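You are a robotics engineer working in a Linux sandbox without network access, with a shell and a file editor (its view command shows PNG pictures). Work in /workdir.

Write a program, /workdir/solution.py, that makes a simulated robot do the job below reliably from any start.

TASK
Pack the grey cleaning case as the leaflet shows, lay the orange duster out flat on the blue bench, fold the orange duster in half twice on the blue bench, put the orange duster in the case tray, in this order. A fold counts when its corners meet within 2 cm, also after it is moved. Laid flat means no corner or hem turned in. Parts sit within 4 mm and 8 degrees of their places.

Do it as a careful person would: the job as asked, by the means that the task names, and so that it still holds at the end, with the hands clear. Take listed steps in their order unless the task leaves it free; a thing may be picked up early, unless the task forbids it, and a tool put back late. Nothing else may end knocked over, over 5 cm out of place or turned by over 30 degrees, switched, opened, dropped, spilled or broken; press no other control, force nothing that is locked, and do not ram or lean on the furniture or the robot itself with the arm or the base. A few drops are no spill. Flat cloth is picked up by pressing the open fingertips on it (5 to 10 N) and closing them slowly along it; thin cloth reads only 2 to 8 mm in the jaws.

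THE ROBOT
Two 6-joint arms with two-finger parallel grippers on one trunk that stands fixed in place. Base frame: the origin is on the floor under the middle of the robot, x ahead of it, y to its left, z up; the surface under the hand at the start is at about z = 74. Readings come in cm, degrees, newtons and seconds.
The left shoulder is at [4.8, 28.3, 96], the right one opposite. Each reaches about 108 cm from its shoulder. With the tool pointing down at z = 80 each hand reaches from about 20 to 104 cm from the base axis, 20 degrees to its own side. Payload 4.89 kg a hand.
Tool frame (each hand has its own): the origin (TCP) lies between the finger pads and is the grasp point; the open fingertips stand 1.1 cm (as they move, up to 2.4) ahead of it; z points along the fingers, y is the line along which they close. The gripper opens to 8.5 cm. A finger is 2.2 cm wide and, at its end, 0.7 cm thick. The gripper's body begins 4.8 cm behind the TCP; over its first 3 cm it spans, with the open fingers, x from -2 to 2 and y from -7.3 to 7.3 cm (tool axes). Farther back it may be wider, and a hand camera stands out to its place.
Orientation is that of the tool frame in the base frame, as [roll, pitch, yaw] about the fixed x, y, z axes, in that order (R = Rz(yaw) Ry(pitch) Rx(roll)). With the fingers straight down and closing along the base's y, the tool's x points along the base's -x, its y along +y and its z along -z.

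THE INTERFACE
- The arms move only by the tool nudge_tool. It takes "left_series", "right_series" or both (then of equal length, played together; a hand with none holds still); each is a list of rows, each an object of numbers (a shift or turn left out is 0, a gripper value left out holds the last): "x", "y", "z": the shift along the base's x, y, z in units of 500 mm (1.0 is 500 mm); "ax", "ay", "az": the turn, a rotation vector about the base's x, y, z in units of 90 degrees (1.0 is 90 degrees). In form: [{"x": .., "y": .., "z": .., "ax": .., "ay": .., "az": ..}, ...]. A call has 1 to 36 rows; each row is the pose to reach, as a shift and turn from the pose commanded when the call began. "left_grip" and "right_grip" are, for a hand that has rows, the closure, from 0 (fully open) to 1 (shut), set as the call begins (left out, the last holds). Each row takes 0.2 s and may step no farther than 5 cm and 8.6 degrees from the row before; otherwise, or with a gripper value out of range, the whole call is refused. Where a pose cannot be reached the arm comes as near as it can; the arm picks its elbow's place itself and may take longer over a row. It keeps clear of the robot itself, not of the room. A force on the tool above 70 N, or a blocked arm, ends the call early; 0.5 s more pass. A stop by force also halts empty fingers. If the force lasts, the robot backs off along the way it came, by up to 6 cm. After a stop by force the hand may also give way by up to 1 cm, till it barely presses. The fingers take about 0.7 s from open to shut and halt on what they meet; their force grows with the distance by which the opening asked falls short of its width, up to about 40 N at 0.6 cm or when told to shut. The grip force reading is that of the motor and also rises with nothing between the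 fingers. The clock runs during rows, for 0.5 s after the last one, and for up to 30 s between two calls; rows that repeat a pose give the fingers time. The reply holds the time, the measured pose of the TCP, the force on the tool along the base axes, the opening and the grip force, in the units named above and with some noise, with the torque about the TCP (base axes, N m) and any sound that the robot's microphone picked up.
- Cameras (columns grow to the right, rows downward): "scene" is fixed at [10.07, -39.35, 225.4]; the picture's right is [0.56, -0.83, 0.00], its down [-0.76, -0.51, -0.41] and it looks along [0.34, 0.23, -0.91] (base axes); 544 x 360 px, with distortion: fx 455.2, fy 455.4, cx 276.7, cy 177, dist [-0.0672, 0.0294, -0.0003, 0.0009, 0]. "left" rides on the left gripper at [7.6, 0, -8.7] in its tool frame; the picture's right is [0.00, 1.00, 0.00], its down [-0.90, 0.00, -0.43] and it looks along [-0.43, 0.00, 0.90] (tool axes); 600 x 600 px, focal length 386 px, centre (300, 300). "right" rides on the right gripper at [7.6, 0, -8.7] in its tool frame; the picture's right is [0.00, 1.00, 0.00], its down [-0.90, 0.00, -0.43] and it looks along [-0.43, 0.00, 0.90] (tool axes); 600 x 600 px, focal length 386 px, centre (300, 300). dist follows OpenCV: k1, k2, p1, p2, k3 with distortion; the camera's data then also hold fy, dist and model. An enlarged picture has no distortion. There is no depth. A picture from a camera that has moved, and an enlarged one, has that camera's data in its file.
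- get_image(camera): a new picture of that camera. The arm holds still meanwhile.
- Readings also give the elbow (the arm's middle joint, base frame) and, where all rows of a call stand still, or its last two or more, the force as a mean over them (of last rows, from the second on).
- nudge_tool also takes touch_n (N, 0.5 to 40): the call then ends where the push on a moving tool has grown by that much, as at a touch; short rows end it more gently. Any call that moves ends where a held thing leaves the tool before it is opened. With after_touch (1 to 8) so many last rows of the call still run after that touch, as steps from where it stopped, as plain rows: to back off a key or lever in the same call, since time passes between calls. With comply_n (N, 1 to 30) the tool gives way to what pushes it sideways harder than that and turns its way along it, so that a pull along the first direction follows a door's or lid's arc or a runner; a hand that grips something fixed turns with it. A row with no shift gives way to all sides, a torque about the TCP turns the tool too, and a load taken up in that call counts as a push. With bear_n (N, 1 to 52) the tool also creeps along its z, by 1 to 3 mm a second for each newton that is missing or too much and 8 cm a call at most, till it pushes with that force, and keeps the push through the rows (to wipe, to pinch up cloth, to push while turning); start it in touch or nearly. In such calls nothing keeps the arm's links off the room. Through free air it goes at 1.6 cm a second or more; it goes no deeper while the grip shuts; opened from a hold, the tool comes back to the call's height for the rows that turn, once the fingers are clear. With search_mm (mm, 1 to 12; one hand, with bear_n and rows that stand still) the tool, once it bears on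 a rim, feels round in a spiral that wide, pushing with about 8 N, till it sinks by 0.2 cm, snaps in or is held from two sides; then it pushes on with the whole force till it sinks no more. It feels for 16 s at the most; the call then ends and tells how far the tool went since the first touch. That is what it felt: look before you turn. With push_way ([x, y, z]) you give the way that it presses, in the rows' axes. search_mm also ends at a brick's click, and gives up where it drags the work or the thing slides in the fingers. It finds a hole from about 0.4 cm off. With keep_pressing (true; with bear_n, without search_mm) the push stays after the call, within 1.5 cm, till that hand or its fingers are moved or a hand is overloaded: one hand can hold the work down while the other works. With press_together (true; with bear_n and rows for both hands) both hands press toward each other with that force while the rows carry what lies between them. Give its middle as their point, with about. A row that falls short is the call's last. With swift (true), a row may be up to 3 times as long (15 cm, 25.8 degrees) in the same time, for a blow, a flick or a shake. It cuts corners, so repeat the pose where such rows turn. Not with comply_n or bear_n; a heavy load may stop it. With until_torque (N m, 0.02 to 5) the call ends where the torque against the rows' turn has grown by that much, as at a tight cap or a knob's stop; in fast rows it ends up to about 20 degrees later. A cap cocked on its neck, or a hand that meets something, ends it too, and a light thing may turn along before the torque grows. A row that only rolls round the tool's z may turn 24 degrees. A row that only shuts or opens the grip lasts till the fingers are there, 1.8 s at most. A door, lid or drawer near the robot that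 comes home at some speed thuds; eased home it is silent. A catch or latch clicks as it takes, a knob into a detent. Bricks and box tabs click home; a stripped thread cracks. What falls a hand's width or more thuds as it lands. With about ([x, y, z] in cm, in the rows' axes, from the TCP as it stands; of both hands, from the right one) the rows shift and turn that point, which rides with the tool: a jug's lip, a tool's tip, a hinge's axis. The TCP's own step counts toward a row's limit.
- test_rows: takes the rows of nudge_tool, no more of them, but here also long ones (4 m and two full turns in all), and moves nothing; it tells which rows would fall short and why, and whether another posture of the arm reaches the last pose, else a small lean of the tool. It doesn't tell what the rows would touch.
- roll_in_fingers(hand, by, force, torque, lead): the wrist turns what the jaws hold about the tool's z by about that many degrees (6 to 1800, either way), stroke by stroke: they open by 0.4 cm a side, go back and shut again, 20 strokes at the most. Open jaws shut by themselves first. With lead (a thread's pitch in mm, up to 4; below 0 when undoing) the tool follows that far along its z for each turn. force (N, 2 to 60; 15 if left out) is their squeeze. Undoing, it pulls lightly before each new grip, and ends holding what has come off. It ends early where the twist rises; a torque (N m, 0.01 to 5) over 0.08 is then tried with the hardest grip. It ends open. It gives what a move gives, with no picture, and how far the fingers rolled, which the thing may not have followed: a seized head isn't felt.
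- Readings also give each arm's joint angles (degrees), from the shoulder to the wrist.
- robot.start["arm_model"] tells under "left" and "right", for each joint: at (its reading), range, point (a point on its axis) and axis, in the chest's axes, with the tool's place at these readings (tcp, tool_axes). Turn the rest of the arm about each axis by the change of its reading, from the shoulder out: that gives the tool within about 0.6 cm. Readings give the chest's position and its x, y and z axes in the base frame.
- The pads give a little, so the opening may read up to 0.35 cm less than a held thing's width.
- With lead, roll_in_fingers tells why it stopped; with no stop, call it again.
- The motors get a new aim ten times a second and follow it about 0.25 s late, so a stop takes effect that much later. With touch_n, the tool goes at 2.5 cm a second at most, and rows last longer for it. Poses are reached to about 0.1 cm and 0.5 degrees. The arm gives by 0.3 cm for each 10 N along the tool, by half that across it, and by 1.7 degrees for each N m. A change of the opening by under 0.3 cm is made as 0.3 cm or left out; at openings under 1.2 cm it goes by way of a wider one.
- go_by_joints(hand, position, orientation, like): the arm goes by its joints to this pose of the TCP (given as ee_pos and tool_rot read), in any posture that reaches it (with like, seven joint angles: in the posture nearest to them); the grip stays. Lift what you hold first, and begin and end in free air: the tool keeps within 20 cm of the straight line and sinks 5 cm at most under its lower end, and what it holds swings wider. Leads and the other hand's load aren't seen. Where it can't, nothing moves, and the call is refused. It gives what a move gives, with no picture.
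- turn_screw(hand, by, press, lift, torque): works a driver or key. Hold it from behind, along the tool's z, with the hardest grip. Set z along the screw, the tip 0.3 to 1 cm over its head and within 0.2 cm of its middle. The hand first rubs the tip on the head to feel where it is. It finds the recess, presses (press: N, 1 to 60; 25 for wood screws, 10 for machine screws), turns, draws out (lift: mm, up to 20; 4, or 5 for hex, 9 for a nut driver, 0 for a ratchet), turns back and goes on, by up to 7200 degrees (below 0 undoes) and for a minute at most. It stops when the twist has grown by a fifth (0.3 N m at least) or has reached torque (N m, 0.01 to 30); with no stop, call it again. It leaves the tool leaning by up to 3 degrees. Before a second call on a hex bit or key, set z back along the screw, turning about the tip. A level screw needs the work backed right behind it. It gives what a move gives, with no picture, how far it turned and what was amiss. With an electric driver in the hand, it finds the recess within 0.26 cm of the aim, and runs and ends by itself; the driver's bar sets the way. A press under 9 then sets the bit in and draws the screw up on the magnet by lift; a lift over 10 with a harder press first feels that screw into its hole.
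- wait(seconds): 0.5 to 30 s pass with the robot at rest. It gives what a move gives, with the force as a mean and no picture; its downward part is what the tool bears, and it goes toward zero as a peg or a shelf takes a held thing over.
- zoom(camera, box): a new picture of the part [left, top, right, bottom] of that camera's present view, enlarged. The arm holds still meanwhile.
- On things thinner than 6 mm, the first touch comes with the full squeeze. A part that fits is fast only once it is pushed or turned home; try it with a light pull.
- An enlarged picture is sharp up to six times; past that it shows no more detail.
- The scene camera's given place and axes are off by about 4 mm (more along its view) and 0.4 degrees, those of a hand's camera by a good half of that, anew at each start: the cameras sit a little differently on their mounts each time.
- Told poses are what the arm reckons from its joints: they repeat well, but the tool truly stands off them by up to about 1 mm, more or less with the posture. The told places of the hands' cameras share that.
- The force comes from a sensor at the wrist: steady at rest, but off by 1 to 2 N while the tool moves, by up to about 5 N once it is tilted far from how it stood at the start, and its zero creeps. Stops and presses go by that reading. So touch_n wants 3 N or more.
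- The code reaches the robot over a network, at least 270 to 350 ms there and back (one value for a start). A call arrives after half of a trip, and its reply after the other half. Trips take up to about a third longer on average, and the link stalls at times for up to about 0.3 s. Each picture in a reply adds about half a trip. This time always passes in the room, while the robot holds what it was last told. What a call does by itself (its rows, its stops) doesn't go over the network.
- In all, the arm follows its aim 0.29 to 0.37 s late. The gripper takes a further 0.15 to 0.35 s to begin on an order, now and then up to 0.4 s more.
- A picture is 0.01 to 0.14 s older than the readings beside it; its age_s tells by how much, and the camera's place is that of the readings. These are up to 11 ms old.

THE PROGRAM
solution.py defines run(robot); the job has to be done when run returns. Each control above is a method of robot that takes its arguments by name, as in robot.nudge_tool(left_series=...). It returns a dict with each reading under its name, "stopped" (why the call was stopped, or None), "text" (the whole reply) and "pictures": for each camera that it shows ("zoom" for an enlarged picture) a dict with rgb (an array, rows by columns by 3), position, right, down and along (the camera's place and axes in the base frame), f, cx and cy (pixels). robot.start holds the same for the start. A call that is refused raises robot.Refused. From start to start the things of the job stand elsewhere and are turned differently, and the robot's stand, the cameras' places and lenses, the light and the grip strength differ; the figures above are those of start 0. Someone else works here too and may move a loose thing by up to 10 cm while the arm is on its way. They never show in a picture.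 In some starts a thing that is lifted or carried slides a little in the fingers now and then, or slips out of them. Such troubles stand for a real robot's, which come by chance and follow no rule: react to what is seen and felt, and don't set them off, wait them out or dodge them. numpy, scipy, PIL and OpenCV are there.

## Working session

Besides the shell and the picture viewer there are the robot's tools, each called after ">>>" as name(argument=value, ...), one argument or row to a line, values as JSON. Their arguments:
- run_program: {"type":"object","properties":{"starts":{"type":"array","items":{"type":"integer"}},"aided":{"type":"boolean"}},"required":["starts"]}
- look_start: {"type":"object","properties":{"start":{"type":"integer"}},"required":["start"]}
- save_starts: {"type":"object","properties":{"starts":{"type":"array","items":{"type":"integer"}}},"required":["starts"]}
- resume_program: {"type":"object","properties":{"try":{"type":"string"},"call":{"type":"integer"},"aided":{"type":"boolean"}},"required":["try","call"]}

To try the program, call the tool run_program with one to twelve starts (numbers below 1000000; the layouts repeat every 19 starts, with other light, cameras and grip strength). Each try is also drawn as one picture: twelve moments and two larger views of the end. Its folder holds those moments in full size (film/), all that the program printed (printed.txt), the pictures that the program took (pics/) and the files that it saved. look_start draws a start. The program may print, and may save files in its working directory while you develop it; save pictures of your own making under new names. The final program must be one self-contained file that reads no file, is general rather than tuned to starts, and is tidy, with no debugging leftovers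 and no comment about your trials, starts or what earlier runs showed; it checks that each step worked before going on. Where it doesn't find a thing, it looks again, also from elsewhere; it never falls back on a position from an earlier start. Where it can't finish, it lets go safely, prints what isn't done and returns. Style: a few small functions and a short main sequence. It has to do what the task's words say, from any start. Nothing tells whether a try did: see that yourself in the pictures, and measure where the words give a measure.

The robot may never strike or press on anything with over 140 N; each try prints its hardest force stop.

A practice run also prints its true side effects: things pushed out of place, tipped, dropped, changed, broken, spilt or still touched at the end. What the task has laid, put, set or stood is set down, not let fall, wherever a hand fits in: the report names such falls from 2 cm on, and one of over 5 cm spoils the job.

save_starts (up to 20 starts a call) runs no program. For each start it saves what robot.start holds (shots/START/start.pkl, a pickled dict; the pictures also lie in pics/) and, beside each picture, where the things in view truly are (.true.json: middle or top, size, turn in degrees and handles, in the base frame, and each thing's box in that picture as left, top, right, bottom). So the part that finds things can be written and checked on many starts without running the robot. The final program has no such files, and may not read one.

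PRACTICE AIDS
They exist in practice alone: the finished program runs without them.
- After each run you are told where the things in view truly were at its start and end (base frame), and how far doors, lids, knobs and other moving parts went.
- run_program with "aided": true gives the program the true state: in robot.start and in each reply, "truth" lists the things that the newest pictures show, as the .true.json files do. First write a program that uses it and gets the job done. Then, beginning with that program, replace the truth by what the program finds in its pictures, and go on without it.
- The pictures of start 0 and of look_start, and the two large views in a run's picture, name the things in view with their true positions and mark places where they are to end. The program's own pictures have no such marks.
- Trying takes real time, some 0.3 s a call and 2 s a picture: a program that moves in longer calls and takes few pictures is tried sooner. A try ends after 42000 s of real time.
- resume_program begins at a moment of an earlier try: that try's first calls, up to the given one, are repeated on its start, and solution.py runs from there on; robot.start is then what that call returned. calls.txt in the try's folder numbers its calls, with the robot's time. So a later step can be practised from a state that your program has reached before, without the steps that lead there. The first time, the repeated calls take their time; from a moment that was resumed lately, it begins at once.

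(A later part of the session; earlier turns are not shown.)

```bash
cd /workdir/dev; cat p1_see.py
```

```text
# ---------------------------------------------------------------- the parts and the case

# sections: (from, to, radius, colours) up from the foot; mark: its telling colour and that colour's height;
# socket: its place along the row; hole: the socket's half widths; hold: the fingertips' height on it.
Part = namedtuple("Part", "name sections mark socket hole hold")
CAN, TUBE, JAR, BRUSH, BOTTLE, VIAL = PARTS = (
    Part("contact cleaner can", ((0, 9.1, 2.25, (RED,)), (9.1, 9.55, 2.2, (WHITE,)), (9.55, 12.45, 2.05, (RED,))),
         (RED, 8.0), 9.65, (2.35, 2.35), 7.5),
    Part("swab tube", ((0, 7.6, 1.25, (GREEN,)), (7.6, 8.8, 1.36, (WHITE,))),
         (GREEN, 3.8), 5.05, (1.35, 1.35), 6.2),
    Part("polish jar", ((0, 4.2, 2.0, (YELLOW,)), (4.2, 5.5, 2.08, (DARK, WHITE))),
         (YELLOW, 2.1), 0.7, (2.1, 2.1), 3.5),
    Part("dusting brush", ((0, 8.5, 0.65, (DARK,)), (8.5, 10.05, 0.6, (WHITE, DARK)), (10.05, 12.2, 0.5, (YELLOW,))),
         (YELLOW, 11.1), -3.3, (0.7, 0.9), 7.0),
    Part("spirit bottle", ((0, 5.7, 1.7, (WHITE,)), (5.7, 8.2, 0.9, (BLUE,))),
         (BLUE, 7.3), -6.9, (1.8, 1.8), 3.7),
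    Part("dial oil vial", ((0, 5.1, 0.85, (BROWN, DARK, ORANGE)), (5.1, 7.8, 0.63, (DARK,))),
         (BROWN, 4.2), -10.6, (0.94, 0.94), 3.6),
)
CASE_SIZE, TRAY_SIZE = np.array([28.0, 25.0]), np.array([20.0, 24.2])
CASE_TOP, SOCKET_FLOOR, TRAY_FLOOR = BENCH_Z + 3.6, BENCH_Z + 0.55, BENCH_Z + 0.4
SOCKET_ROW, TRAY_MIDDLE = 10.3, -3.6

# Where a part is: the middle of its foot and the direction to its cap.
Place = namedtuple("Place", "foot axis")


def length(part):
    return part.sections[-1][1]


def radius(part):
    return 0.8 if part is BRUSH else max(section[2] for section in part.sections)


def stands(place):
    return place.axis[2] > 0.7


def middle(part, place):
    return place.foot + place.axis * length(part) / 2


def either_way(part, place):
    """The place, and for a lying part also the same place end for end."""
    return [place] if stands(place) else [place, Place(place.foot + place.axis * length(part), -place.axis)]


def solids(part, place, extra=0.0):
    """The rim points of each of the part's sections."""
    first = unit(np.cross(place.axis, [0.1, 0.2, 0.3]))
    rim = ring(24)[:, :2] @ np.array([first, np.cross(place.axis, first)])
    return [np.concatenate([place.foot + level * place.axis + (size + extra) * rim
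                            for level in (low - extra, high + extra)]) for low, high, size, _ in part.sections]


def colour_worth(colours):
    """What each colour counts where a section of these colours should show."""
    worth = np.zeros(GREY + 1)
    worth[[BENCH, GREY]] = -0.4, 0.2 if DARK in colours else -0.6
    worth[list(colours)] = 1
    return worth


def likeness(view, part, place):
    """How well the picture shows the part there (up to 1), and how much of it is in view."""
    bodies = solids(part, place)
    outline = view.pixels(np.concatenate(bodies))
    halo = max(int(0.35 * view.focal / norm(view.position - place.foot)), 5)
    low = np.maximum(outline.min(axis=0) - halo - 1, 0).astype(int)
    high = np.minimum(outline.max(axis=0) + halo + 2, view.colours.shape[::-1]).astype(int)
    if (high - low < 3).any():
        return 0.0, 0.0
    seen = view.colours[low[1]:high[1], low[0]:high[0]]
    drawn = np.zeros_like(seen)
    level = (view.position - place.foot) @ place.axis
    for index in np.argsort([-abs(level - (section[0] + section[1]) / 2) for section in part.sections]):
        view.fill(drawn, bodies[index], index + 2, low)
    fringe, around = (cv2.dilate(drawn, np.ones((2 * size + 1,) * 2, np.uint8)) > 0 for size in (1, halo))
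    drawn[around & ~fringe] = 1
    counts = np.bincount((drawn * 11 + seen).ravel(), minlength=55).reshape(5, 11)[1:len(bodies) + 2]
    counts[:, UNSEEN] = 0
    areas = counts.sum(axis=1) + 1e-6
    right = np.array([row @ colour_worth(section[3]) for row, section in zip(counts[1:], part.sections)])
    weights = areas[1:] ** 0.5
    alone = counts[0, [BENCH, GREY]].sum() / areas[0]
    score = (right / areas[1:]) @ weights / weights.sum() * (0.15 + 0.85 * alone)
    return score, min(areas[1:].sum() / cv2.contourArea(cv2.convexHull(outline.astype(np.float32))), 1.0)


def joint_likeness(views, part, place):
    scores, shares = np.transpose([likeness(view, part, place) for view in views])
    return scores @ shares / max(shares.sum(), 0.7)


def best_likeness(views, part, place):
    """The joint likeness, allowing each camera to be off by a few millimetres."""
    shifts = [Place(place.foot + [x, y, 0], place.axis) for x, y in product((-0.3, -0.15, 0, 0.15, 0.3), repeat=2)]
    scores, shares = np.transpose([max(likeness(view, part, shifted) for shifted in shifts) for view in views])
    return scores @ shares / max(shares.sum(), 0.7)


def fit_part(views, part, place, halvings, free=False):
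    """Move a guessed place over the bench, or `free` in space, till it fits best; returns score and place."""
    centre = middle(part, place)

    def placed(values):
        axis = Rotation.from_rotvec(values[3:], degrees=True).apply(place.axis)
        return Place(centre + values[:3] - axis * length(part) / 2, axis)

    steps = [0.6, 0.6, 0.6 * free, 8 * free, 8 * free, 0 if stands(place) else 6]
    best, values = climb(lambda trial: joint_likeness(views, part, placed(trial)), np.zeros(6), steps, halvings)
    return best, placed(values)


def guesses(view, part, floor):
    """For each patch of the part's telling colour, a list of standing places and one of lying places."""
    colour, level = part.mark
    blur = 0.3 * radius(part) * view.focal / (view.position[2] - floor)
    patch = cv2.GaussianBlur((view.colours == colour).astype(np.float32), (0, 0), blur) > 0.25
    for pixel in cv2.connectedComponentsWithStats(patch.astype(np.uint8))[3][1:]:
        yield [Place(at(view.on_level(pixel, floor + level + more), floor), UP) for more in (-1.5, 0, 1.5)]
        yield [Place(view.on_level(pixel, floor + radius(part)) - axis * level, axis) for axis in ring(36)]


def find_part(views, part, allowed, free=False):
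    """The part's best fit (score, place) in these pictures; `allowed` tells where its middle may be."""
    fits = []
    for view, floor in product(views, (BENCH_Z, CASE_TOP)[:1 + free]):
        groups = [[place for place in group if allowed(middle(part, place))] for group in guesses(view, part, floor)]
        for group in list(filter(None, groups))[:24]:
            fits.append(fit_part(views, part, max(group, key=lambda place: likeness(view, part, place)[0]), 1))
    places = [fit_part(views, part, place, 3, free)[1]
              for _, rough in sorted(fits, key=lambda fit: -fit[0])[:3] for place in either_way(part, rough)]
    score, place = max(((best_likeness(views, part, place), place) for place in places),
                       key=lambda fit: fit[0], default=(0, None))
    log(f"find {part.name} {score:.2f}", place and np.round([*middle(part, place), *place.axis], 1))
    return score, place


def blank_out(view, part, place):
    """Hide a known part, so that it is not taken for another."""
    for body in solids(part, place, 0.3):
        view.fill(view.colours, body, UNSEEN)


def in_case(case, points):
    """Base-frame places of points given from the case's middle; case is (x, y, yaw)."""
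    return turn("z", case[2]).apply(points) + at(case, 0)


def over_case(case, points, size=CASE_SIZE, centre=0.0):
    """Whether the points lie over the case, or over another rectangle of it."""
    local = (np.asarray(points)[..., :2] - case[:2]) @ turn("z", case[2]).as_matrix()[:2, :2]
    return (abs(local - [centre, 0]) < size / 2).all(axis=-1)


def seat(case, part):
    """The part's place in its socket."""
    return Place(in_case(case, [SOCKET_ROW, part.socket, SOCKET_FLOOR]), UP)


def shows_seated(view, case, part):
    """Whether the part's telling colour shows above its socket."""
    colour, level = part.mark
    level = max(level, CASE_TOP - SOCKET_FLOOR + 0.6)
    size = next(size for _, high, size, _ in part.sections if high > level)
    flank = seat(case, part).foot + level * UP + 0.9 * size * ring(24)
    share = np.mean(view.sample(view.colours, flank + [[[0, 0, -0.3]], [[0, 0, 0]], [[0, 0, 0.3]]]) == colour)
    log(f"seated {part.name} {share:.2f}")
    return share > 0.08


def socket_rims(parts):
    """Points on the sockets' rims, from the case's middle, and their outward directions."""
    points, outward = [], []
    for part in parts:
        if part is BRUSH:
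            normals = np.repeat(ring(4), 3, axis=0)
            offsets = normals * [*part.hole, 0] + np.cross(UP, normals) * np.tile([-0.35, 0, 0.35], 4)[:, None]
        else:
            normals = ring(40)
            offsets = normals * part.hole[0]
        points.append(offsets + [SOCKET_ROW, part.socket, CASE_TOP])
        outward.append(normals)
    return np.concatenate(points), np.concatenate(outward)


def rim_contrast(view, case, parts, width):
    """How much lighter the case is just outside the sockets' rims than just inside."""
    points, outward = socket_rims(parts)
    outer, inner = (view.sample(view.grey, in_case(case, points + sign * width * outward), 1) for sign in (1, -1))
    usable = (view.sample(view.colours, in_case(case, points + width * outward)) != UNSEEN) & (inner > 0)
    return float(np.mean(np.clip((outer - inner) / (outer + 5), -0.3, 0.3) * usable))


def rim_edges(view, case, parts):
    """Pixels at which the sockets' rims show, with the rim points they belong to."""
    points, outward = socket_rims(parts)
    steps = np.arange(-0.25, 0.251, 0.01)
    lines = in_case(case, (points[:, None] + steps[:, None] * outward[:, None]).reshape(-1, 3))
    lines = lines.reshape(len(points), -1, 3)
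    grey = view.sample(view.grey, lines, 1)
    rise = (grey[:, 10:] - grey[:, :-10]) / (grey[:, -8:].mean(axis=1, keepdims=True) + 5)
    peak = rise.max(axis=1, keepdims=True)
    weights = np.maximum(rise - 0.7 * peak, 0) + 1e-9
    offsets = weights @ steps[5:-5] / weights.sum(axis=1)
    good = (peak[:, 0] > 0.09) & (peak[:, 0] < 0.75) & (abs(offsets) < 0.17)
    good &= (view.sample(view.colours, lines) != UNSEEN).all(axis=1)
    return view.pixels(in_case(case, points + offsets[:, None] * outward))[good], points[good], outward[good]


def rim_errors(view, edges, case):
    pixels, points, outward = edges
    seen = view.on_level(pixels, CASE_TOP)
    return np.sum((seen - in_case(case, points)) * turn("z", case[2]).apply(outward), axis=1)


def fit_case(view, guess, parts, span=1.5):
    """The case's place from the rims of these parts' empty sockets, and the rims' contrast."""
    pivot = np.array([SOCKET_ROW, np.mean([part.socket for part in parts]), 0])
    start = in_case(guess, pivot)[:2]

    def placed(values):
        return np.array([*(values[:2] - turn("z", values[2]).apply(pivot)[:2]), values[2]])

    shifts = np.arange(-span, span + 0.01, 0.25)
    grid = [np.array([*start, guess[2]]) + (x, y, 0) for x, y in product(shifts, shifts)]
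    values = max(grid, key=lambda trial: rim_contrast(view, placed(trial), parts, 0.2))
    turning = 1.5 if len(parts) > 1 else 0
    for width in (0.2, 0.1):
        _, values = climb(lambda trial: rim_contrast(view, placed(trial), parts, width),
                          values, [width, width, turning], 2)
    for _ in range(2):
        edges = rim_edges(view, placed(values), parts)
        if len(edges[0]) < 8:
            return guess, 0.0
        values = least_squares(lambda trial: np.append(rim_errors(view, edges, placed(trial)),
                                                       0.03 * (trial[2] - guess[2])),
                               values, loss="soft_l1", f_scale=0.02).x
    return placed(values), rim_contrast(view, placed(values), parts, 0.1)


def calibrate(views, case):
    """The camera's true mounting and the case's place, from the sockets seen from several poses."""
    edges = [rim_edges(view, fit_case(view, case, PARTS)[0], PARTS) for view in views]

    def errors(values):
        for view in views:
            view.remount(values[:6])
        misses = np.concatenate([rim_errors(view, edge, values[6:]) for view, edge in zip(views, edges)])
        return np.append(0.05 * np.arctan(misses / 0.05), 0.25 * values[:6])

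    fit = least_squares(errors, [0] * 6 + [*case])
    log("calibration", np.round(fit.x, 3), np.std(fit.fun), np.mean(fit.fun), len(fit.fun))
    return fit.x[:6], fit.x[6:]


class Plan:
    """A grid of cells on a level plane, to lay pictures out as seen from above."""

    def __init__(self, low=(20, -85), high=(110, 80), cell=0.5):
        self.low, self.cell = np.array(low, float), cell
        self.cells = np.stack(np.meshgrid(*(np.arange(a, b, cell) for a, b in zip(low, high)), indexing="ij"), axis=-1)

    def points(self, z):
        return np.dstack([self.cells, np.full(self.cells.shape[:2], z)])

    def colours(self, views, z):
        return np.array([view.sample(view.colours, self.points(z)) for view in views])

    def value(self, image, points):
        index = np.clip(np.rint((np.asarray(points)[..., :2] - self.low) / self.cell), 0, np.array(image.shape) - 1)
        return image[tuple(np.moveaxis(index.astype(int), -1, 0))]

    def outline(self, points):
        """The cells inside the convex outline of these points."""
        index = np.rint((np.asarray(points)[:, :2] - self.low) / self.cell).astype(np.int32)
        return cv2.fillConvexPoly(np.zeros(self.cells.shape[:2], np.uint8), cv2.convexHull(index[:, ::-1].copy()), 1) > 0

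    def opened(self, mask, size):
        """The mask without what is narrower than size."""
        return cv2.morphologyEx(mask.astype(np.uint8), cv2.MORPH_OPEN, np.ones((int(size / self.cell) | 1,) * 2)) > 0

    def distance(self, mask):
        """How far each cell is from the mask."""
        return distance_transform_edt(~mask) * self.cell if mask.any() else np.full(mask.shape, 99.0)


def largest(mask):
    """The largest connected patch of the mask."""
    count, labels, stats, _ = cv2.connectedComponentsWithStats(mask.astype(np.uint8))
    return labels == 1 + np.argmax(stats[1:, cv2.CC_STAT_AREA]) if count > 1 else mask


def find_case(view):
    """The case's rough place from a picture that shows all of it, or None."""
    plan = Plan(cell=0.4)
    colours = plan.colours([view], CASE_TOP - 1)[0]
    offsets = Plan((-22, -22), (22.2, 22.2), plan.cell).cells
    fits = []
    for yaw in range(-40, 41, 2):
        inside, around = (over_case(np.array([0, 0, yaw]), offsets, CASE_SIZE + extra) for extra in (0.5, 4))
        seen, dark, seen_around, bare = (
            cv2.filter2D(mask.astype(np.float32), -1, zone / zone.sum()) for mask, zone in (
                (colours != UNSEEN, inside), (np.isin(colours, (DARK, GREY)), inside),
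                (colours != UNSEEN, around & ~inside), (colours == BENCH, around & ~inside)))
        merit = dark / np.maximum(seen, 0.85) * bare / np.maximum(seen_around, 0.7)
        fits.append((merit.max(), *plan.cells.reshape(-1, 2)[np.argmax(merit)], yaw))
    log("find case", np.round(max(fits), 2))
    return np.array(max(fits)[1:]) if max(fits)[0] > 0.55 else None


def mark_case(view, case):
    """Tell the case's plain grey from the darker things on it."""
    plain = (view.colours == DARK) & over_case(case, view.ground(CASE_TOP - 1), CASE_SIZE + 1)
    if plain.any():
        view.colours[plain & (view.grey > 0.68 * np.median(view.grey[plain]))] = GREY


class Survey:
    """The bench top, the loose parts on it and the room around them, from pictures taken high up."""

    def __init__(self, views, case, parts):
        self.plan = plan = Plan()
        self.case = case
        bare = (plan.colours(views, BENCH_Z) == BENCH).any(axis=0)
        top = plan.outline(plan.cells[largest(plan.opened(bare, 2.5)) | over_case(case, plan.cells, CASE_SIZE + 6)])
        self.inside = plan.distance(~top) - plan.distance(top)
        self.walls = over_case(case, plan.cells) & ~over_case(case, plan.cells, TRAY_SIZE - 0.6, TRAY_MIDDLE)
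        self.places = {part: seat(case, part) for part in PARTS if part not in parts}
        for view in views:
            self.tidy(view, None)
        for part in parts:
            score, place = find_part(views, part, lambda point: plan.value(self.inside, point) > -1.5)
            if score > 0.43:
                self.places[part] = place
                for view in views:
                    blank_out(view, part, place)
        covered = ~bare & (plan.colours(views, BENCH_Z) != UNSEEN).any(axis=0)
        self.taken = plan.opened(covered & (self.inside > 1) & ~over_case(case, plan.cells, CASE_SIZE + 4), 1.5)

    def tidy(self, view, wanted):
        """Hide in a picture the room beyond the bench, the duster and the known parts but the wanted one."""
        beyond = self.plan.value(self.inside, view.ground(BENCH_Z)) < 0.8
        view.colours[beyond & np.isin(view.colours, (DARK, BROWN, WHITE, ORANGE))] = UNSEEN
        kernel = np.ones((int(view.focal / (view.position[2] - BENCH_Z)) * 2 + 1,) * 2, np.uint8)
        duster = cv2.dilate(cv2.erode((view.colours == ORANGE).astype(np.uint8), kernel), kernel, iterations=2)
        view.colours[(duster > 0) & np.isin(view.colours, (ORANGE, BROWN))] = BENCH
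        mark_case(view, self.case)
        for part in self.places.keys() - {wanted}:
            blank_out(view, part, self.places[part])
        return view

    def footprint(self, part):
        return self.plan.outline(np.concatenate(solids(part, self.places[part])))

    def room(self, part, low=False):
        """How far each cell is from the things other than this part; `low` counts the case's walls too."""
        taken = self.taken | self.walls & low
        for other in self.places.keys() - {part}:
            taken |= self.footprint(other)
        return self.plan.distance(taken)
```

```bash
cd /workdir/dev; cat p2_pack.py
```

```text
# ---------------------------------------------------------------- packing

TRAVEL_Z = 91.0
LOOKOUT_Z = 116.0
HOVER = 2.7
YAW_RANGE = {"left": (-150, 110), "right": (-110, 150)}
# Lookouts of the left and the right hand, from the case's middle.
SURVEY_SPOTS = (((-8, 66), (-6, 18)), ((2, 46), (4, 4)), ((-18, 80), (-14, 34)), ((16, 74), (12, 36)))


def parked(hand, case):
    return (at([46, 50], LOOKOUT_Z) if hand == "left" else in_case(case, [-8, -18, LOOKOUT_Z])), tool()


def withdraw(rig):
    """Draw low hands back along their fingers, to above everything on the bench."""
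    for hand in HANDS:
        position, rotation = rig.pose(hand)
        if position[2] < TRAVEL_Z + 5:
            back = position - rotation.apply([0, 0, 9])
            rig.go(hand, (back, rotation), (at(back, max(back[2], TRAVEL_Z + 8)), rotation))


def locate_case(rig, empty):
    """Look for the case from above with the right hand; the sockets of these parts are empty."""
    for spot in ((48, -36), (58, -30), (44, -44), (54, -20)):
        rig.go("right", (at(spot, LOOKOUT_Z), tool()), settle=1)
        view = rig.look("right")
        case = find_case(view)
        if case is not None:
            return fit_case(view, case, empty)[0] if empty else case
    raise Failed("the case is not in sight")


def calibrate_on_case(rig, case):
    """Measure the right camera's mounting on the empty sockets; returns the case's refined place."""
    views = []
    for yaw, offset in ((-70, (0, -3, 20)), (0, (2, 0, 14)), (90, (0, 8, 22)), (90, (-6, 4, 12))):
        pose = in_case(case, np.add([SOCKET_ROW, 0, CASE_TOP], offset)), tool(case[2] + yaw)
        rig.go("right", pose, settle=1)
        views.append(rig.look_at("right", in_case(case, socket_rims(PARTS)[0]), 45))
    rig.mount["right"], case = calibrate(views, case)
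    return case


def survey(rig, case, parts, first):
    """Look over the bench with both hands, from more places until the first of the parts is found."""
    views = []
    withdraw(rig)
    for spots in np.roll(SURVEY_SPOTS, -first, axis=0):
        rig.move({hand: [(at(case[:2] + spot, LOOKOUT_Z), tool())] for hand, spot in zip(HANDS, spots)},
                 gaps=dict.fromkeys(HANDS, OPEN), settle=1)
        views += [rig.look(hand) for hand in HANDS]
        found = find_case(views[-1]) if spots[1][1] < 20 else None
        if found is not None and norm(found[:2] - case[:2]) > 2:
            case = locate_case(rig, parts)
        seen = Survey(deepcopy(views), case, parts)
        if parts[0] in seen.places:
            return seen
    raise Failed(f"the {parts[0].name} is not in sight")


def grasp_pose(part, place, yaw, along):
    """The tool pose that takes a standing part by its top, or a lying one `along` from its foot."""
    if stands(place):
        rotation, tips = swing(UP, place.axis) * tool(yaw), place.foot + part.hold * place.axis
    else:
        flat = bearing(place.axis)
        rotation = swing(heading(flat), place.axis) * tool(yaw + wrap(flat - yaw, 180))
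        tips = place.foot + along * place.axis + rotation.apply([0, 0, min(radius(part) - 0.25, 1.2)])
    return tips - rotation.apply([0, 0, tip_length(2 * radius(part))]), rotation


def overhead(part, place, yaw):
    """The tool pose that has the camera above the part, with all of it in view."""
    return at(middle(part, place) + (7.6 if stands(place) else 4.5) * heading(yaw), TRAVEL_Z), tool(yaw)


def choose_grasp(seen, hand, part, options):
    """Of these (yaw, along), the first within reach that leaves the fingers room, or None."""
    place, ranked = seen.places[part], []
    room = seen.room(part, low=not stands(place))
    for rank, (yaw, along) in enumerate(options):
        position, rotation = grasp_pose(part, place, yaw, along)
        span = radius(part) + np.array([0.8, 1.5, 3.0, 4.5])
        gaps = seen.plan.value(room, position + np.outer([span, -span], rotation.apply([0, 1, 0]))).reshape(2, 4)
        if (YAW_RANGE[hand][0] < yaw < YAW_RANGE[hand][1] and reaches(hand, position, rotation)
                and reaches(hand, *overhead(part, place, yaw)) and gaps[:, :2].min() > 0.6
                and (hand == "right" or position[1] > seen.case[1])):
            ranked.append((min(gaps.min(), 3.0) - 0.02 * rank, yaw, along))
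    return max(ranked)[1:] if ranked else None


def free_spot(seen, part):
    """A clear spot on the bench near the case that both hands reach."""
    room = np.minimum(seen.room(part, low=True), seen.inside + 2) * ~over_case(seen.case, seen.plan.cells)
    spots = seen.plan.points(BENCH_Z)[::4, ::4].reshape(-1, 3)
    merit = np.minimum(room[::4, ::4].ravel(), 10) - 0.1 * norm(spots - in_case(seen.case, [0, 22, BENCH_Z]))
    return next(spot for spot in spots[np.argsort(-merit)]
                if all(reaches(hand, spot + 3 * UP, tool()) for hand in HANDS))


def holds_part(rig, hand):
    return hand in rig.held and 0.7 < rig.gap(hand) < 5


def hold(rig, hand, part, place):
    """Shut the fingers on a part at this place, and note how it sits in them."""
    rig.grip({hand: 0}, rows=2)
    position, rotation = rig.pose(hand)
    rig.held[hand] = Place(rotation.inv().apply(place.foot - position), rotation.inv().apply(place.axis))
    log("gripped", rig.gap(hand), rig.state[f"{hand}_gripper_force"])
    if not holds_part(rig, hand):
        raise Failed(f"the {hand} hand missed the {part.name}")


def held_place(rig, hand):
    position, rotation = rig.pose(hand)
    return Place(position + rotation.apply(rig.held[hand].foot), rotation.apply(rig.held[hand].axis))


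def with_foot_at(rig, hand, foot, rotation):
    """The tool pose that brings the held part's foot there."""
    return foot - rotation.apply(rig.held[hand].foot), rotation


def carry(rig, hand, part, *feet, rotation=None, **options):
    """Take the held part's foot through these points."""
    rotation = rig.rotation(hand) if rotation is None else rotation
    stopped = rig.go(hand, *(with_foot_at(rig, hand, foot, rotation) for foot in feet), **options)
    if not holds_part(rig, hand) or stopped and "touch_n" not in options:
        raise Failed(f"the {part.name} did not get where it was carried")


def low_way(seen, part, start, end):
    """Points for the held part's foot: close over the bench, around or else over what is in the way."""
    room, clearance = seen.room(part), 5.0 if stands(start) else 12.0
    aside, ways = unit(np.cross(UP, end - start.foot)), []
    count = int(norm(end - start.foot) / 8) + 1
    for detour in (0, 5, -5, 10, -10):
        via = (start.foot + end) / 2 + detour * aside
        way = np.concatenate([np.linspace(start.foot, via, count, endpoint=False), np.linspace(via, end, count + 1)])
        levels = np.where(over_case(seen.case, way, CASE_SIZE + 5), CASE_TOP + HOVER, BENCH_Z + HOVER)
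        levels[seen.plan.value(room, way) < clearance] = BENCH_Z + 11
        way[:, 2] = maximum_filter(levels, 3)
        cost = way[:, 2].mean() + 0.05 * abs(detour) + 9 * (detour != 0 and seen.plan.value(seen.inside, via) < 10)
        ways.append((cost, way))
    way = min(ways, key=lambda option: option[0])[1]
    way[:2, 2] = np.maximum(way[:2, 2], start.foot[2] + 1)
    return way[[0, *range(len(way))]]


def transport(rig, hand, part, seen, feet, rotation):
    """Lift the held part and take its foot through these points."""
    way = low_way(seen, part, held_place(rig, hand), feet[0])
    turns = [tool(*angles) for angles in np.linspace(tool_angles(hand, rig.rotation(hand)), tool_angles(hand, rotation), len(way))]
    poses = [with_foot_at(rig, hand, *step) for step in [*zip(way, turns), *product(feet, [rotation])]]
    if rig.go(hand, *poses, settle=1) or not holds_part(rig, hand):
        raise Failed(f"the {part.name} did not get where it was carried")


def release(rig, hand, part):
    rig.grip({hand: 2 * radius(part) + 1.6}, rows=2)
    del rig.held[hand]
    rig.shift(hand, rig.rotation(hand).apply([0, 0, -10]))


def set_down(rig, hand, part, seen):
    """Put the held part on a clear spot; a lying part ends with its top toward the right."""
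    spot, axis = free_spot(seen, part), rig.held[hand].axis
    if axis[2] > -0.7:
        rotation = tool(90 * np.sign(axis[0]))
        spot = spot + radius(part) * UP - rotation.apply(axis) * length(part) / 2
    else:
        rotation = tool(30, 60) if part is BRUSH else tool()
    transport(rig, hand, part, seen, [spot + HOVER * UP], rotation)
    carry(rig, hand, part, spot - 0.8 * UP, touch_n=3.5)
    release(rig, hand, part)


def take(rig, hand, part, seen, grasp):
    """Look closely at the part and grip it where it rests."""
    place = seen.places[part]
    position, rotation = overhead(part, place, grasp[0])
    rig.move({hand: [(position + 10 * UP, rotation), (position, rotation)],
              OTHER[hand]: [parked(OTHER[hand], seen.case)] * 2}, settle=1)
    view = seen.tidy(rig.look_at(hand, np.concatenate(solids(part, place)), 45), part)
    (score, place), *reversed_fit = (fit_part([view], part, guess, 6) for guess in either_way(part, place))
    log(f"close look {part.name} {score:.2f}", np.round([*middle(part, place), bearing(place.axis)], 2), [round(f[0], 2) for f in reversed_fit])
    if score < max([0.4] + [fit[0] for fit in reversed_fit]):
        raise Failed(f"the {part.name} is not where it was thought to be")
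    position, rotation = grasp_pose(part, place, *grasp)
    depth = length(part) - part.hold if stands(place) else 2 * radius(part)
    clear = position - rotation.apply([0, 0, depth + 1])
    rig.go(hand, (at(clear, max(clear[2], TRAVEL_Z - 2)), rotation), (clear, rotation),
           gap=2 * radius(part) + 1.8, settle=2)
    rig.go(hand, (position, rotation), touch_n=4)
    if norm(rig.position(hand) - position) > 0.9:
        raise Failed(f"something is in the way at the {part.name}")
    hold(rig, hand, part, place)
    if part is BRUSH and not stands(place) and rig.gap(hand) > 1.4:
        hold(rig, hand, part, Place(place.foot - 0.2 * UP, place.axis))


def inspect(rig, hand, part, seen):
    """Find the part's place in space from two close pictures, as it may lean or lie on something."""
    centre, views = middle(part, seen.places[part]), []
    rig.go(OTHER[hand], parked(OTHER[hand], seen.case))
    for offset in ([-10, 0, 7], [0, 8 * np.sign(-centre[1]), 7]):
        position, rotation = overhead(part, seen.places[part], 0)
        rig.go(hand, (position + offset, rotation), settle=1)
        views.append(seen.tidy(rig.look(hand), part))
    score, place = find_part(views, part, lambda point: norm(point - centre) < 12, free=True)
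    if score < 0.35:
        raise Failed(f"the {part.name} is no longer where it was")
    if place.axis[2] > 0.99 or abs(place.axis[2]) < 0.12:
        axis = UP if stands(place) else heading(bearing(place.axis))
        place = Place(middle(part, place) - axis * length(part) / 2, axis)
    seen.places[part] = place


def drag_clear(rig, hand, part, seen):
    """Draw a lying part away from what it lies against, with the fingertips on it."""
    place = seen.places[part]
    top = middle(part, place) + (radius(part) + tip_length(0)) * UP
    across = unit(np.cross(UP, place.axis))
    way = max((across, -across), key=lambda way: seen.plan.value(seen.room(part, low=True), top + 2.5 * way))
    rotation = tool(wrap(bearing(across), 180))
    rig.go(hand, (at(top, TRAVEL_Z + 4), rotation), (top + 2 * UP, rotation), gap=0)
    rig.go(hand, (top - UP, rotation), touch_n=3)
    rig.shift(hand, 4 * way, speed=4, bear_n=3)


def relay(rig, part, seen):
    """Move the part to where it can be taken better."""
    place = seen.places[part]
    if stands(place):
        options = [(yaw, 0) for yaw in sorted(range(-90, 91, 15), key=abs)]
    else:
        options = [(wrap(bearing(place.axis) + flip), length(part) * share)
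                   for share in (0.45, 0.3, 0.6, 0.15, 0.7) for flip in (0, 180)]
    for hand in HANDS:
        grasp = choose_grasp(seen, hand, part, options)
        if grasp:
            take(rig, hand, part, seen, grasp)
            return set_down(rig, hand, part, seen)
    if stands(place):
        raise Failed(f"the {part.name} is out of reach")
    drag_clear(rig, nearer_hand(middle(part, place)), part, seen)


def nearer_hand(point):
    return "left" if point[1] > 0 else "right"


def hand_over(rig, part, seen):
    """Pass a part that the left hand took lying to the right hand, which takes it by its top."""
    foot = free_spot(seen, part) + [0, 4, 11]
    transport(rig, "left", part, seen, [foot], tool(-90))
    axis, rotation = tool(90, 45).apply(-UP), tool(90, 45)
    rig.move({"left": [with_foot_at(rig, "left", foot, tool(-90, 45))],
              "right": [(foot + (length(part) + 8) * axis, rotation)]}, gaps={"right": 2 * radius(part) + 2.4})
    if not holds_part(rig, "left"):
        raise Failed(f"the {part.name} slipped out of the left hand")
    place = held_place(rig, "left")
    position = place.foot + place.axis * (part.hold + tip_length(2 * radius(part)))
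    rig.go("right", (position + (length(part) - part.hold + 1) * axis, rotation), settle=1)
    if rig.go("right", (position, rotation), touch_n=5):
        raise Failed(f"the {part.name} sits askew in the left hand")
    hold(rig, "right", part, place)
    release(rig, "left", part)
    foot = held_place(rig, "right").foot
    rig.move({"left": [parked("left", seen.case)], "right": [with_foot_at(rig, "right", foot, tool(90))]})


def lower_into_socket(rig, part, foot, rotation):
    """Lower the held part till it touches, feel for the socket if it has stopped too high; returns where its foot is."""
    carry(rig, "right", part, at(foot, CASE_TOP + HOVER - 0.4), rotation=rotation, settle=1)
    carry(rig, "right", part, foot - 1.2 * UP, rotation=rotation, touch_n=4)
    touched = held_place(rig, "right").foot[2]
    log("lowered", part.name, np.round(held_place(rig, "right").foot - foot, 2), rig.state["right_force"])
    if touched > SOCKET_FLOOR + 1.2:
        rig.grip({"right": 0}, rows=3, bear_n=8, search_mm=10)
        log("searched", np.round(held_place(rig, "right").foot - foot, 2))
        if held_place(rig, "right").foot[2] > max(SOCKET_FLOOR + 1.2, touched - 2.2):
            raise Failed(f"the {part.name} did not go into its socket")
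    return held_place(rig, "right").foot


def insert(rig, part, seen):
    """Carry the part over its socket, look again, seat it and see that it stands there."""
    yaw = 0 if part is BRUSH and rig.gap("right") > 1.4 else 90
    way = [(SOCKET_ROW - 7, 12), (SOCKET_ROW - 7, part.socket), (SOCKET_ROW, part.socket)]
    way = way[int(over_case(seen.case, held_place(rig, "right").foot)):]
    transport(rig, "right", part, seen, [in_case(seen.case, [*point, CASE_TOP + HOVER]) for point in way],
              tool(yaw + seen.case[2]))
    view = seen.tidy(rig.look("right"), part)
    blank_out(view, part, held_place(rig, "right"))
    case, contrast = fit_case(view, seen.case, PARTS[PARTS.index(part):][:3])
    log("case", np.round(case, 2), round(contrast, 2), truth("grey cleaning case") and truth("grey cleaning case")["centre"])
    if contrast > 0.1:
        seen.case = case
    foot = seat(seen.case, part).foot
    seen.case = seen.case + at(lower_into_socket(rig, part, foot, tool(yaw + seen.case[2])) - foot, 0)
    release(rig, "right", part)
    rig.go("right", (at(foot - 12 * heading(seen.case[2]), TRAVEL_Z + 6), tool()), gap=OPEN, settle=1)
    if not shows_seated(rig.look("right"), seen.case, part):
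        raise Failed(f"the {part.name} does not stand in its socket")


def pack_part(rig, part, seen, careful):
    """One step toward packing the part; returns whether it is in."""
    if careful or over_case(seen.case, middle(part, seen.places[part]), CASE_SIZE + 4):
        inspect(rig, nearer_hand(seen.places[part].foot), part, seen)
    place = seen.places[part]
    if stands(place):
        hand, options = "right", [(yaw, 0) for yaw in sorted(range(-45, 140, 15), key=lambda yaw: abs(yaw - 85))]
    else:
        hand, options = "left", [(bearing(place.axis), along) for along in (2.5, 1.5, 3.5) if along < part.hold - 1.9]
    grasp = choose_grasp(seen, hand, part, options)
    log("grasp", hand, grasp)
    if grasp is None:
        relay(rig, part, seen)
        return False
    take(rig, hand, part, seen, grasp)
    if hand == "left":
        hand_over(rig, part, seen)
    insert(rig, part, seen)
    return True


def put_back(rig, part, seen):
    """After a failed step: set down the part, if a hand still holds it."""
    for hand in ("right", "left"):
        if holds_part(rig, hand):
            try:
                set_down(rig, hand, part, seen)
            except Failed:
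                pass
    rig.held.clear()


def pack(rig):
    """Put the parts in their sockets in the leaflet's order; returns the case's place."""
    case = calibrate_on_case(rig, locate_case(rig, PARTS))
    for index, part in enumerate(PARTS):
        failures = 0
        for _ in range(12):
            seen = survey(rig, case, PARTS[index:], failures // 2)
            try:
                packed = pack_part(rig, part, seen, failures % 3 == 2)
            except Failed as failure:
                log("FAILED:", failure, rig.gap("left"), rig.gap("right"))
                put_back(rig, part, seen)
                packed, failures = False, failures + 1
            case = seen.case
            if packed:
                break
        else:
            raise Failed(f"the {part.name} is not packed")
    return case
```

```bash
cd /workdir/runs; cat 045_start30/log.txt | cut -c1-260 | head -60; ls 045_start30; cat 045_start30/printed.txt
```

```text
[2s #2 r4] find case [  0.89  63.6  -44.2    0.  ]
[18s #10 r16] calibration [ -0.068  -0.055   0.237   0.147   0.137   0.03   63.304 -44.063  -0.311] 0.014332976059941677 -0.010988812524783571 723
[25s #14 r23] find case [  0.96  63.6  -44.2    0.  ]
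[25s #14 r24] find contact cleaner can 0.53 [53.3 28.5 80.2  0.   0.   1. ]
[25s #14 r24] find swab tube 0.92 [57.6 -4.  78.4  0.   0.   1. ]
[25s #14 r25] find polish jar 0.81 [53.8  8.9 76.8  0.   0.   1. ]
[25s #14 r26] find dusting brush 0.79 [62.5 19.9 74.8  0.4 -0.9  0. ]
[25s #14 r26] find spirit bottle 0.73 [69.9 38.  78.1  0.   0.   1. ]
[25s #14 r27] find dial oil vial 0.67 [56.1 -8.8 77.9  0.   0.   1. ]
[25s #14 r27] grasp right (135, 0)
[34s #16 r32] close look contact cleaner can 0.98 [53.4  28.43 80.22  0.  ] []
[43s #19 r37] gripped 4.49 19.8
[48s #20 r40] STOP stopped in row 21 (right hand): the held thing left the tool
[48s #20 r40] FAILED: the contact cleaner can did not get where it was carried 8.52 1.24
[57s #25 r47] find case [  0.96  63.6  -44.2    0.  ]
[57s #25 r48] find contact cleaner can 0.76 [65.5 -8.3 80.2  0.   0.   1. ]
[57s #25 r48] find swab tube 0.92 [57.6 -3.9 78.4  0.   0.   1. ]
[57s #25 r48] find polish jar 0.81 [53.9  8.9 76.8  0.   0.   1. ]
[57s #25 r49] find dusting brush 0.77 [62.6 19.9 74.8  0.4 -0.9  0. ]
[57s #25 r49] find spirit bottle 0.69 [70.  38.  78.1  0.   0.   1. ]
[57s #25 r50] find dial oil vial 0.67 [56.1 -8.7 77.9  0.   0.   1. ]
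[57s #25 r50] grasp right (120, 0)
[65s #27 r54] close look contact cleaner can 0.81 [65.48 -8.17 80.22  0.  ] []
[74s #30 r59] gripped 4.44 19.6
[76s #31 r60] STOP stopped in row 7 (right hand): the held thing left the tool
[76s #31 r60] FAILED: the contact cleaner can did not get where it was carried 8.52 0.12
[82s #35 r66] find case [  0.98  63.6  -44.2    0.  ]
[82s #35 r67] find contact cleaner can 0.74 [ 66.5 -11.3  80.2   0.    0.    1. ]
[82s #35 r67] find swab tube 0.91 [57.5 -3.8 78.4  0.   0.   1. ]
[82s #35 r68] find polish jar 0.22 [ 66.3 -76.6  76.1   1.   -0.    0. ]
[82s #35 r70] find dusting brush 0.79 [62.5 19.9 74.8  0.4 -0.9  0. ]
[82s #35 r70] find spirit bottle 0.00 None
[82s #35 r72] find dial oil vial 0.46 [56.  -9.  77.9  0.   0.   1. ]
[95s #40 r80] find contact cleaner can 0.76 [ 66.4 -11.2  80.2   0.    0.    1. ]
[95s #40 r80] grasp right (75, 0)
[100s #42 r83] close look contact cleaner can 0.98 [ 66.46 -11.26  80.22   0.  ] []
[109s #45 r87] gripped 4.44 19.7
[113s #47 r91] case [ 63.29 -44.06  -0.31] 0.24 [63.3, -44.0, 75.8]
[118s #49 r94] lowered contact cleaner can [ 0.07 -0.03  0.06] [0.5, -0.1, 0.1]
[126s #53 r98] seated contact cleaner can 0.85
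[129s #56 r102] find case [  0.87  63.6  -44.2    0.  ]
[129s #56 r102] find swab tube 0.91 [57.6 -4.  78.4  0.   0.   1. ]
[129s #56 r102] find polish jar 0.81 [53.9  8.8 76.8  0.   0.   1. ]
[129s #56 r103] find dusting brush 0.79 [62.6 19.9 74.8  0.4 -0.9  0. ]
[129s #56 r103] find spirit bottle 0.71 [69.9 38.  78.1  0.   0.   1. ]
[129s #56 r103] find dial oil vial 0.68 [56.1 -8.8 77.9  0.   0.   1. ]
[129s #56 r103] grasp right (90, 0)
[137s #58 r107] close look swab tube 0.99 [57.58 -3.92 78.4   0.  ] []
[144s #61 r111] gripped 2.68 20.0
[149s #63 r116] case [ 63.29 -44.03  -0.36] 0.24 [63.3, -44.0, 75.8]
[154s #65 r119] lowered swab tube [0.11 0.03 0.02] [-0.3, -0.2, 0.7]
[162s #69 r124] seated swab tube 0.96
[166s #72 r128] find case [  0.84  63.6  -44.2    0.  ]
[166s #72 r128] find polish jar 0.82 [54.   8.9 76.8  0.   0.   1. ]
[166s #72 r129] find dusting brush 0.77 [62.6 19.9 74.8  0.4 -0.9  0. ]
[166s #72 r129] find spirit bottle 0.72 [70.  38.  78.1  0.   0.   1. ]
[166s #72 r129] find dial oil vial 0.60 [56.1 -9.  77.9  0.   0.   1. ]
[166s #72 r129] grasp right (90, 0)
[173s #74 r133] close look polish jar 0.98 [53.96  8.86 76.75  0.  ] []
[180s #77 r136] gripped 4.15 19.9
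calls.txt
film
film.png
log.txt
pics
printed.txt
solution.py
texts.txt
truth.jsonl
not done: the spirit bottle is not packed
```

```bash
cd /workdir/runs; cat 045_start30/log.txt | cut -c1-200 | sed -n '60,$p' | grep -v "find dial\|find case" | head -110
```

```text
[180s #77 r136] gripped 4.15 19.9
[186s #79 r141] case [ 63.33 -44.03  -0.3 ] 0.22 [63.3, -44.0, 75.8]
[192s #81 r145] lowered polish jar [0.01 0.01 0.06] [-0.9, -0.4, 1.8]
[199s #85 r150] seated polish jar 0.40
[203s #88 r154] find dusting brush 0.77 [62.6 20.  74.8  0.4 -0.9  0. ]
[203s #88 r155] find spirit bottle 0.70 [70.  38.  78.1  0.   0.   1. ]
[203s #88 r155] grasp left (-66.99999999999999, 2.5)
[209s #90 r158] close look dusting brush 0.87 [ 62.66  19.93  74.8  -67.  ] [np.float64(0.46)]
[216s #93 r162] gripped 1.2 20.0
[218s #94 r164] STOP stopped in row 5 (left hand): the held thing left the tool
[218s #94 r164] FAILED: the dusting brush did not get where it was carried 0.0 8.52
[223s #98 r169] find dusting brush 0.78 [62.2 20.9 74.8  0.4 -0.9  0. ]
[223s #98 r169] find spirit bottle 0.70 [69.7 37.9 78.1  0.   0.   1. ]
[223s #98 r169] grasp left (-66.99999999999999, 2.5)
[229s #100 r172] close look dusting brush 0.85 [ 62.36  20.96  74.8  -67.56] [np.float64(0.46)]
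[237s #103 r176] gripped 1.2 19.8
[253s #108 r187] gripped 1.2 19.9
[266s #113 r199] case [ 63.36 -44.01  -0.44] 0.28 [63.3, -44.0, 75.8]
[272s #115 r203] lowered dusting brush [0.06 0.07 0.21] [-0.6, -0.2, 1.2]
[280s #119 r208] seated dusting brush 1.00
[283s #122 r212] find spirit bottle 0.71 [69.9 38.  78.1  0.   0.   1. ]
[283s #122 r212] grasp right None
[289s #124 r215] close look spirit bottle 0.96 [69.94 38.03 78.1   0.  ] []
[297s #127 r220] gripped 3.31 19.3
[302s #128 r223] STOP stopped in row 20 (left hand): the held thing left the tool
[302s #128 r223] FAILED: the spirit bottle did not get where it was carried 2.35 8.52
[314s #136 r233] find spirit bottle 0.86 [ 63.7 -22.7  75.7  -0.   -1.    0. ]
[314s #136 r234] grasp left None
[321s #138 r237] close look spirit bottle 0.83 [ 63.6  -22.57  75.7  -89.63] [np.float64(0.52)]
[328s #141 r241] gripped 3.24 19.7
[343s #149 r252] find spirit bottle 0.87 [ 64.1 -21.3  75.7  -0.   -1.    0. ]
[343s #149 r253] grasp left None
[350s #151 r256] close look spirit bottle 0.83 [ 64.01 -21.02  75.7  -89.81] [np.float64(0.52)]
[357s #154 r260] gripped 3.24 19.7
[372s #162 r271] find spirit bottle 0.86 [ 64.1 -21.3  75.7  -0.   -1.    0. ]
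[372s #162 r271] grasp left None
[379s #164 r275] close look spirit bottle 0.83 [ 64.06 -21.01  75.7  -89.63] [np.float64(0.52)]
[387s #167 r279] gripped 3.24 19.6
[402s #175 r289] find spirit bottle 0.86 [ 64.1 -21.2  75.7  -0.   -1.    0. ]
[402s #175 r289] grasp left None
[409s #177 r293] close look spirit bottle 0.83 [ 64.05 -20.98  75.7  -89.81] [np.float64(0.52)]
[416s #180 r297] gripped 3.24 19.6
[431s #188 r309] find spirit bottle 0.86 [ 64.1 -21.3  75.7  -0.   -1.    0. ]
[431s #188 r309] grasp left None
[438s #190 r313] close look spirit bottle 0.83 [ 63.99 -21.04  75.7  -89.81] [np.float64(0.52)]
[445s #193 r317] gripped 3.24 19.8
[460s #201 r328] find spirit bottle 0.85 [ 64.1 -21.2  75.7  -0.   -1.    0. ]
[460s #201 r329] grasp left None
[466s #203 r333] close look spirit bottle 0.83 [ 64.03 -20.94  75.7  -90.  ] [np.float64(0.52)]
[474s #206 r337] gripped 3.24 19.7
[489s #214 r348] find spirit bottle 0.86 [ 64.  -21.1  75.7  -0.   -1.    0. ]
[489s #214 r349] grasp left None
[495s #216 r352] close look spirit bottle 0.83 [ 64.   -20.97  75.7  -90.  ] [np.float64(0.52)]
[503s #219 r356] gripped 3.24 19.9
[518s #227 r367] find spirit bottle 0.85 [ 64.2 -21.1  75.7  -0.   -1.    0. ]
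[518s #227 r367] grasp left None
[524s #229 r371] close look spirit bottle 0.83 [ 64.03 -20.99  75.7  -90.  ] [np.float64(0.52)]
[532s #232 r375] gripped 3.24 20.1
[547s #240 r386] find spirit bottle 0.88 [ 64.1 -21.2  75.7  -0.   -1.    0. ]
[547s #240 r386] grasp left None
[553s #242 r390] close look spirit bottle 0.83 [ 64.05 -21.    75.7  -89.63] [np.float64(0.52)]
[561s #245 r394] gripped 3.24 19.8
[576s #253 r406] find spirit bottle 0.86 [ 64.  -21.1  75.7  -0.   -1.    0. ]
[576s #253 r406] grasp left None
[583s #255 r410] close look spirit bottle 0.83 [ 64.   -20.97  75.7  -89.81] [np.float64(0.52)]
[590s #258 r414] gripped 3.24 20.1
[605s #266 r426] find spirit bottle 0.85 [ 64.1 -21.3  75.7  -0.   -1.    0. ]
[605s #266 r426] grasp left None
[612s #268 r430] close look spirit bottle 0.83 [ 64.01 -21.04  75.7  -89.81] [np.float64(0.52)]
[619s #271 r433] gripped 3.24 19.9
```

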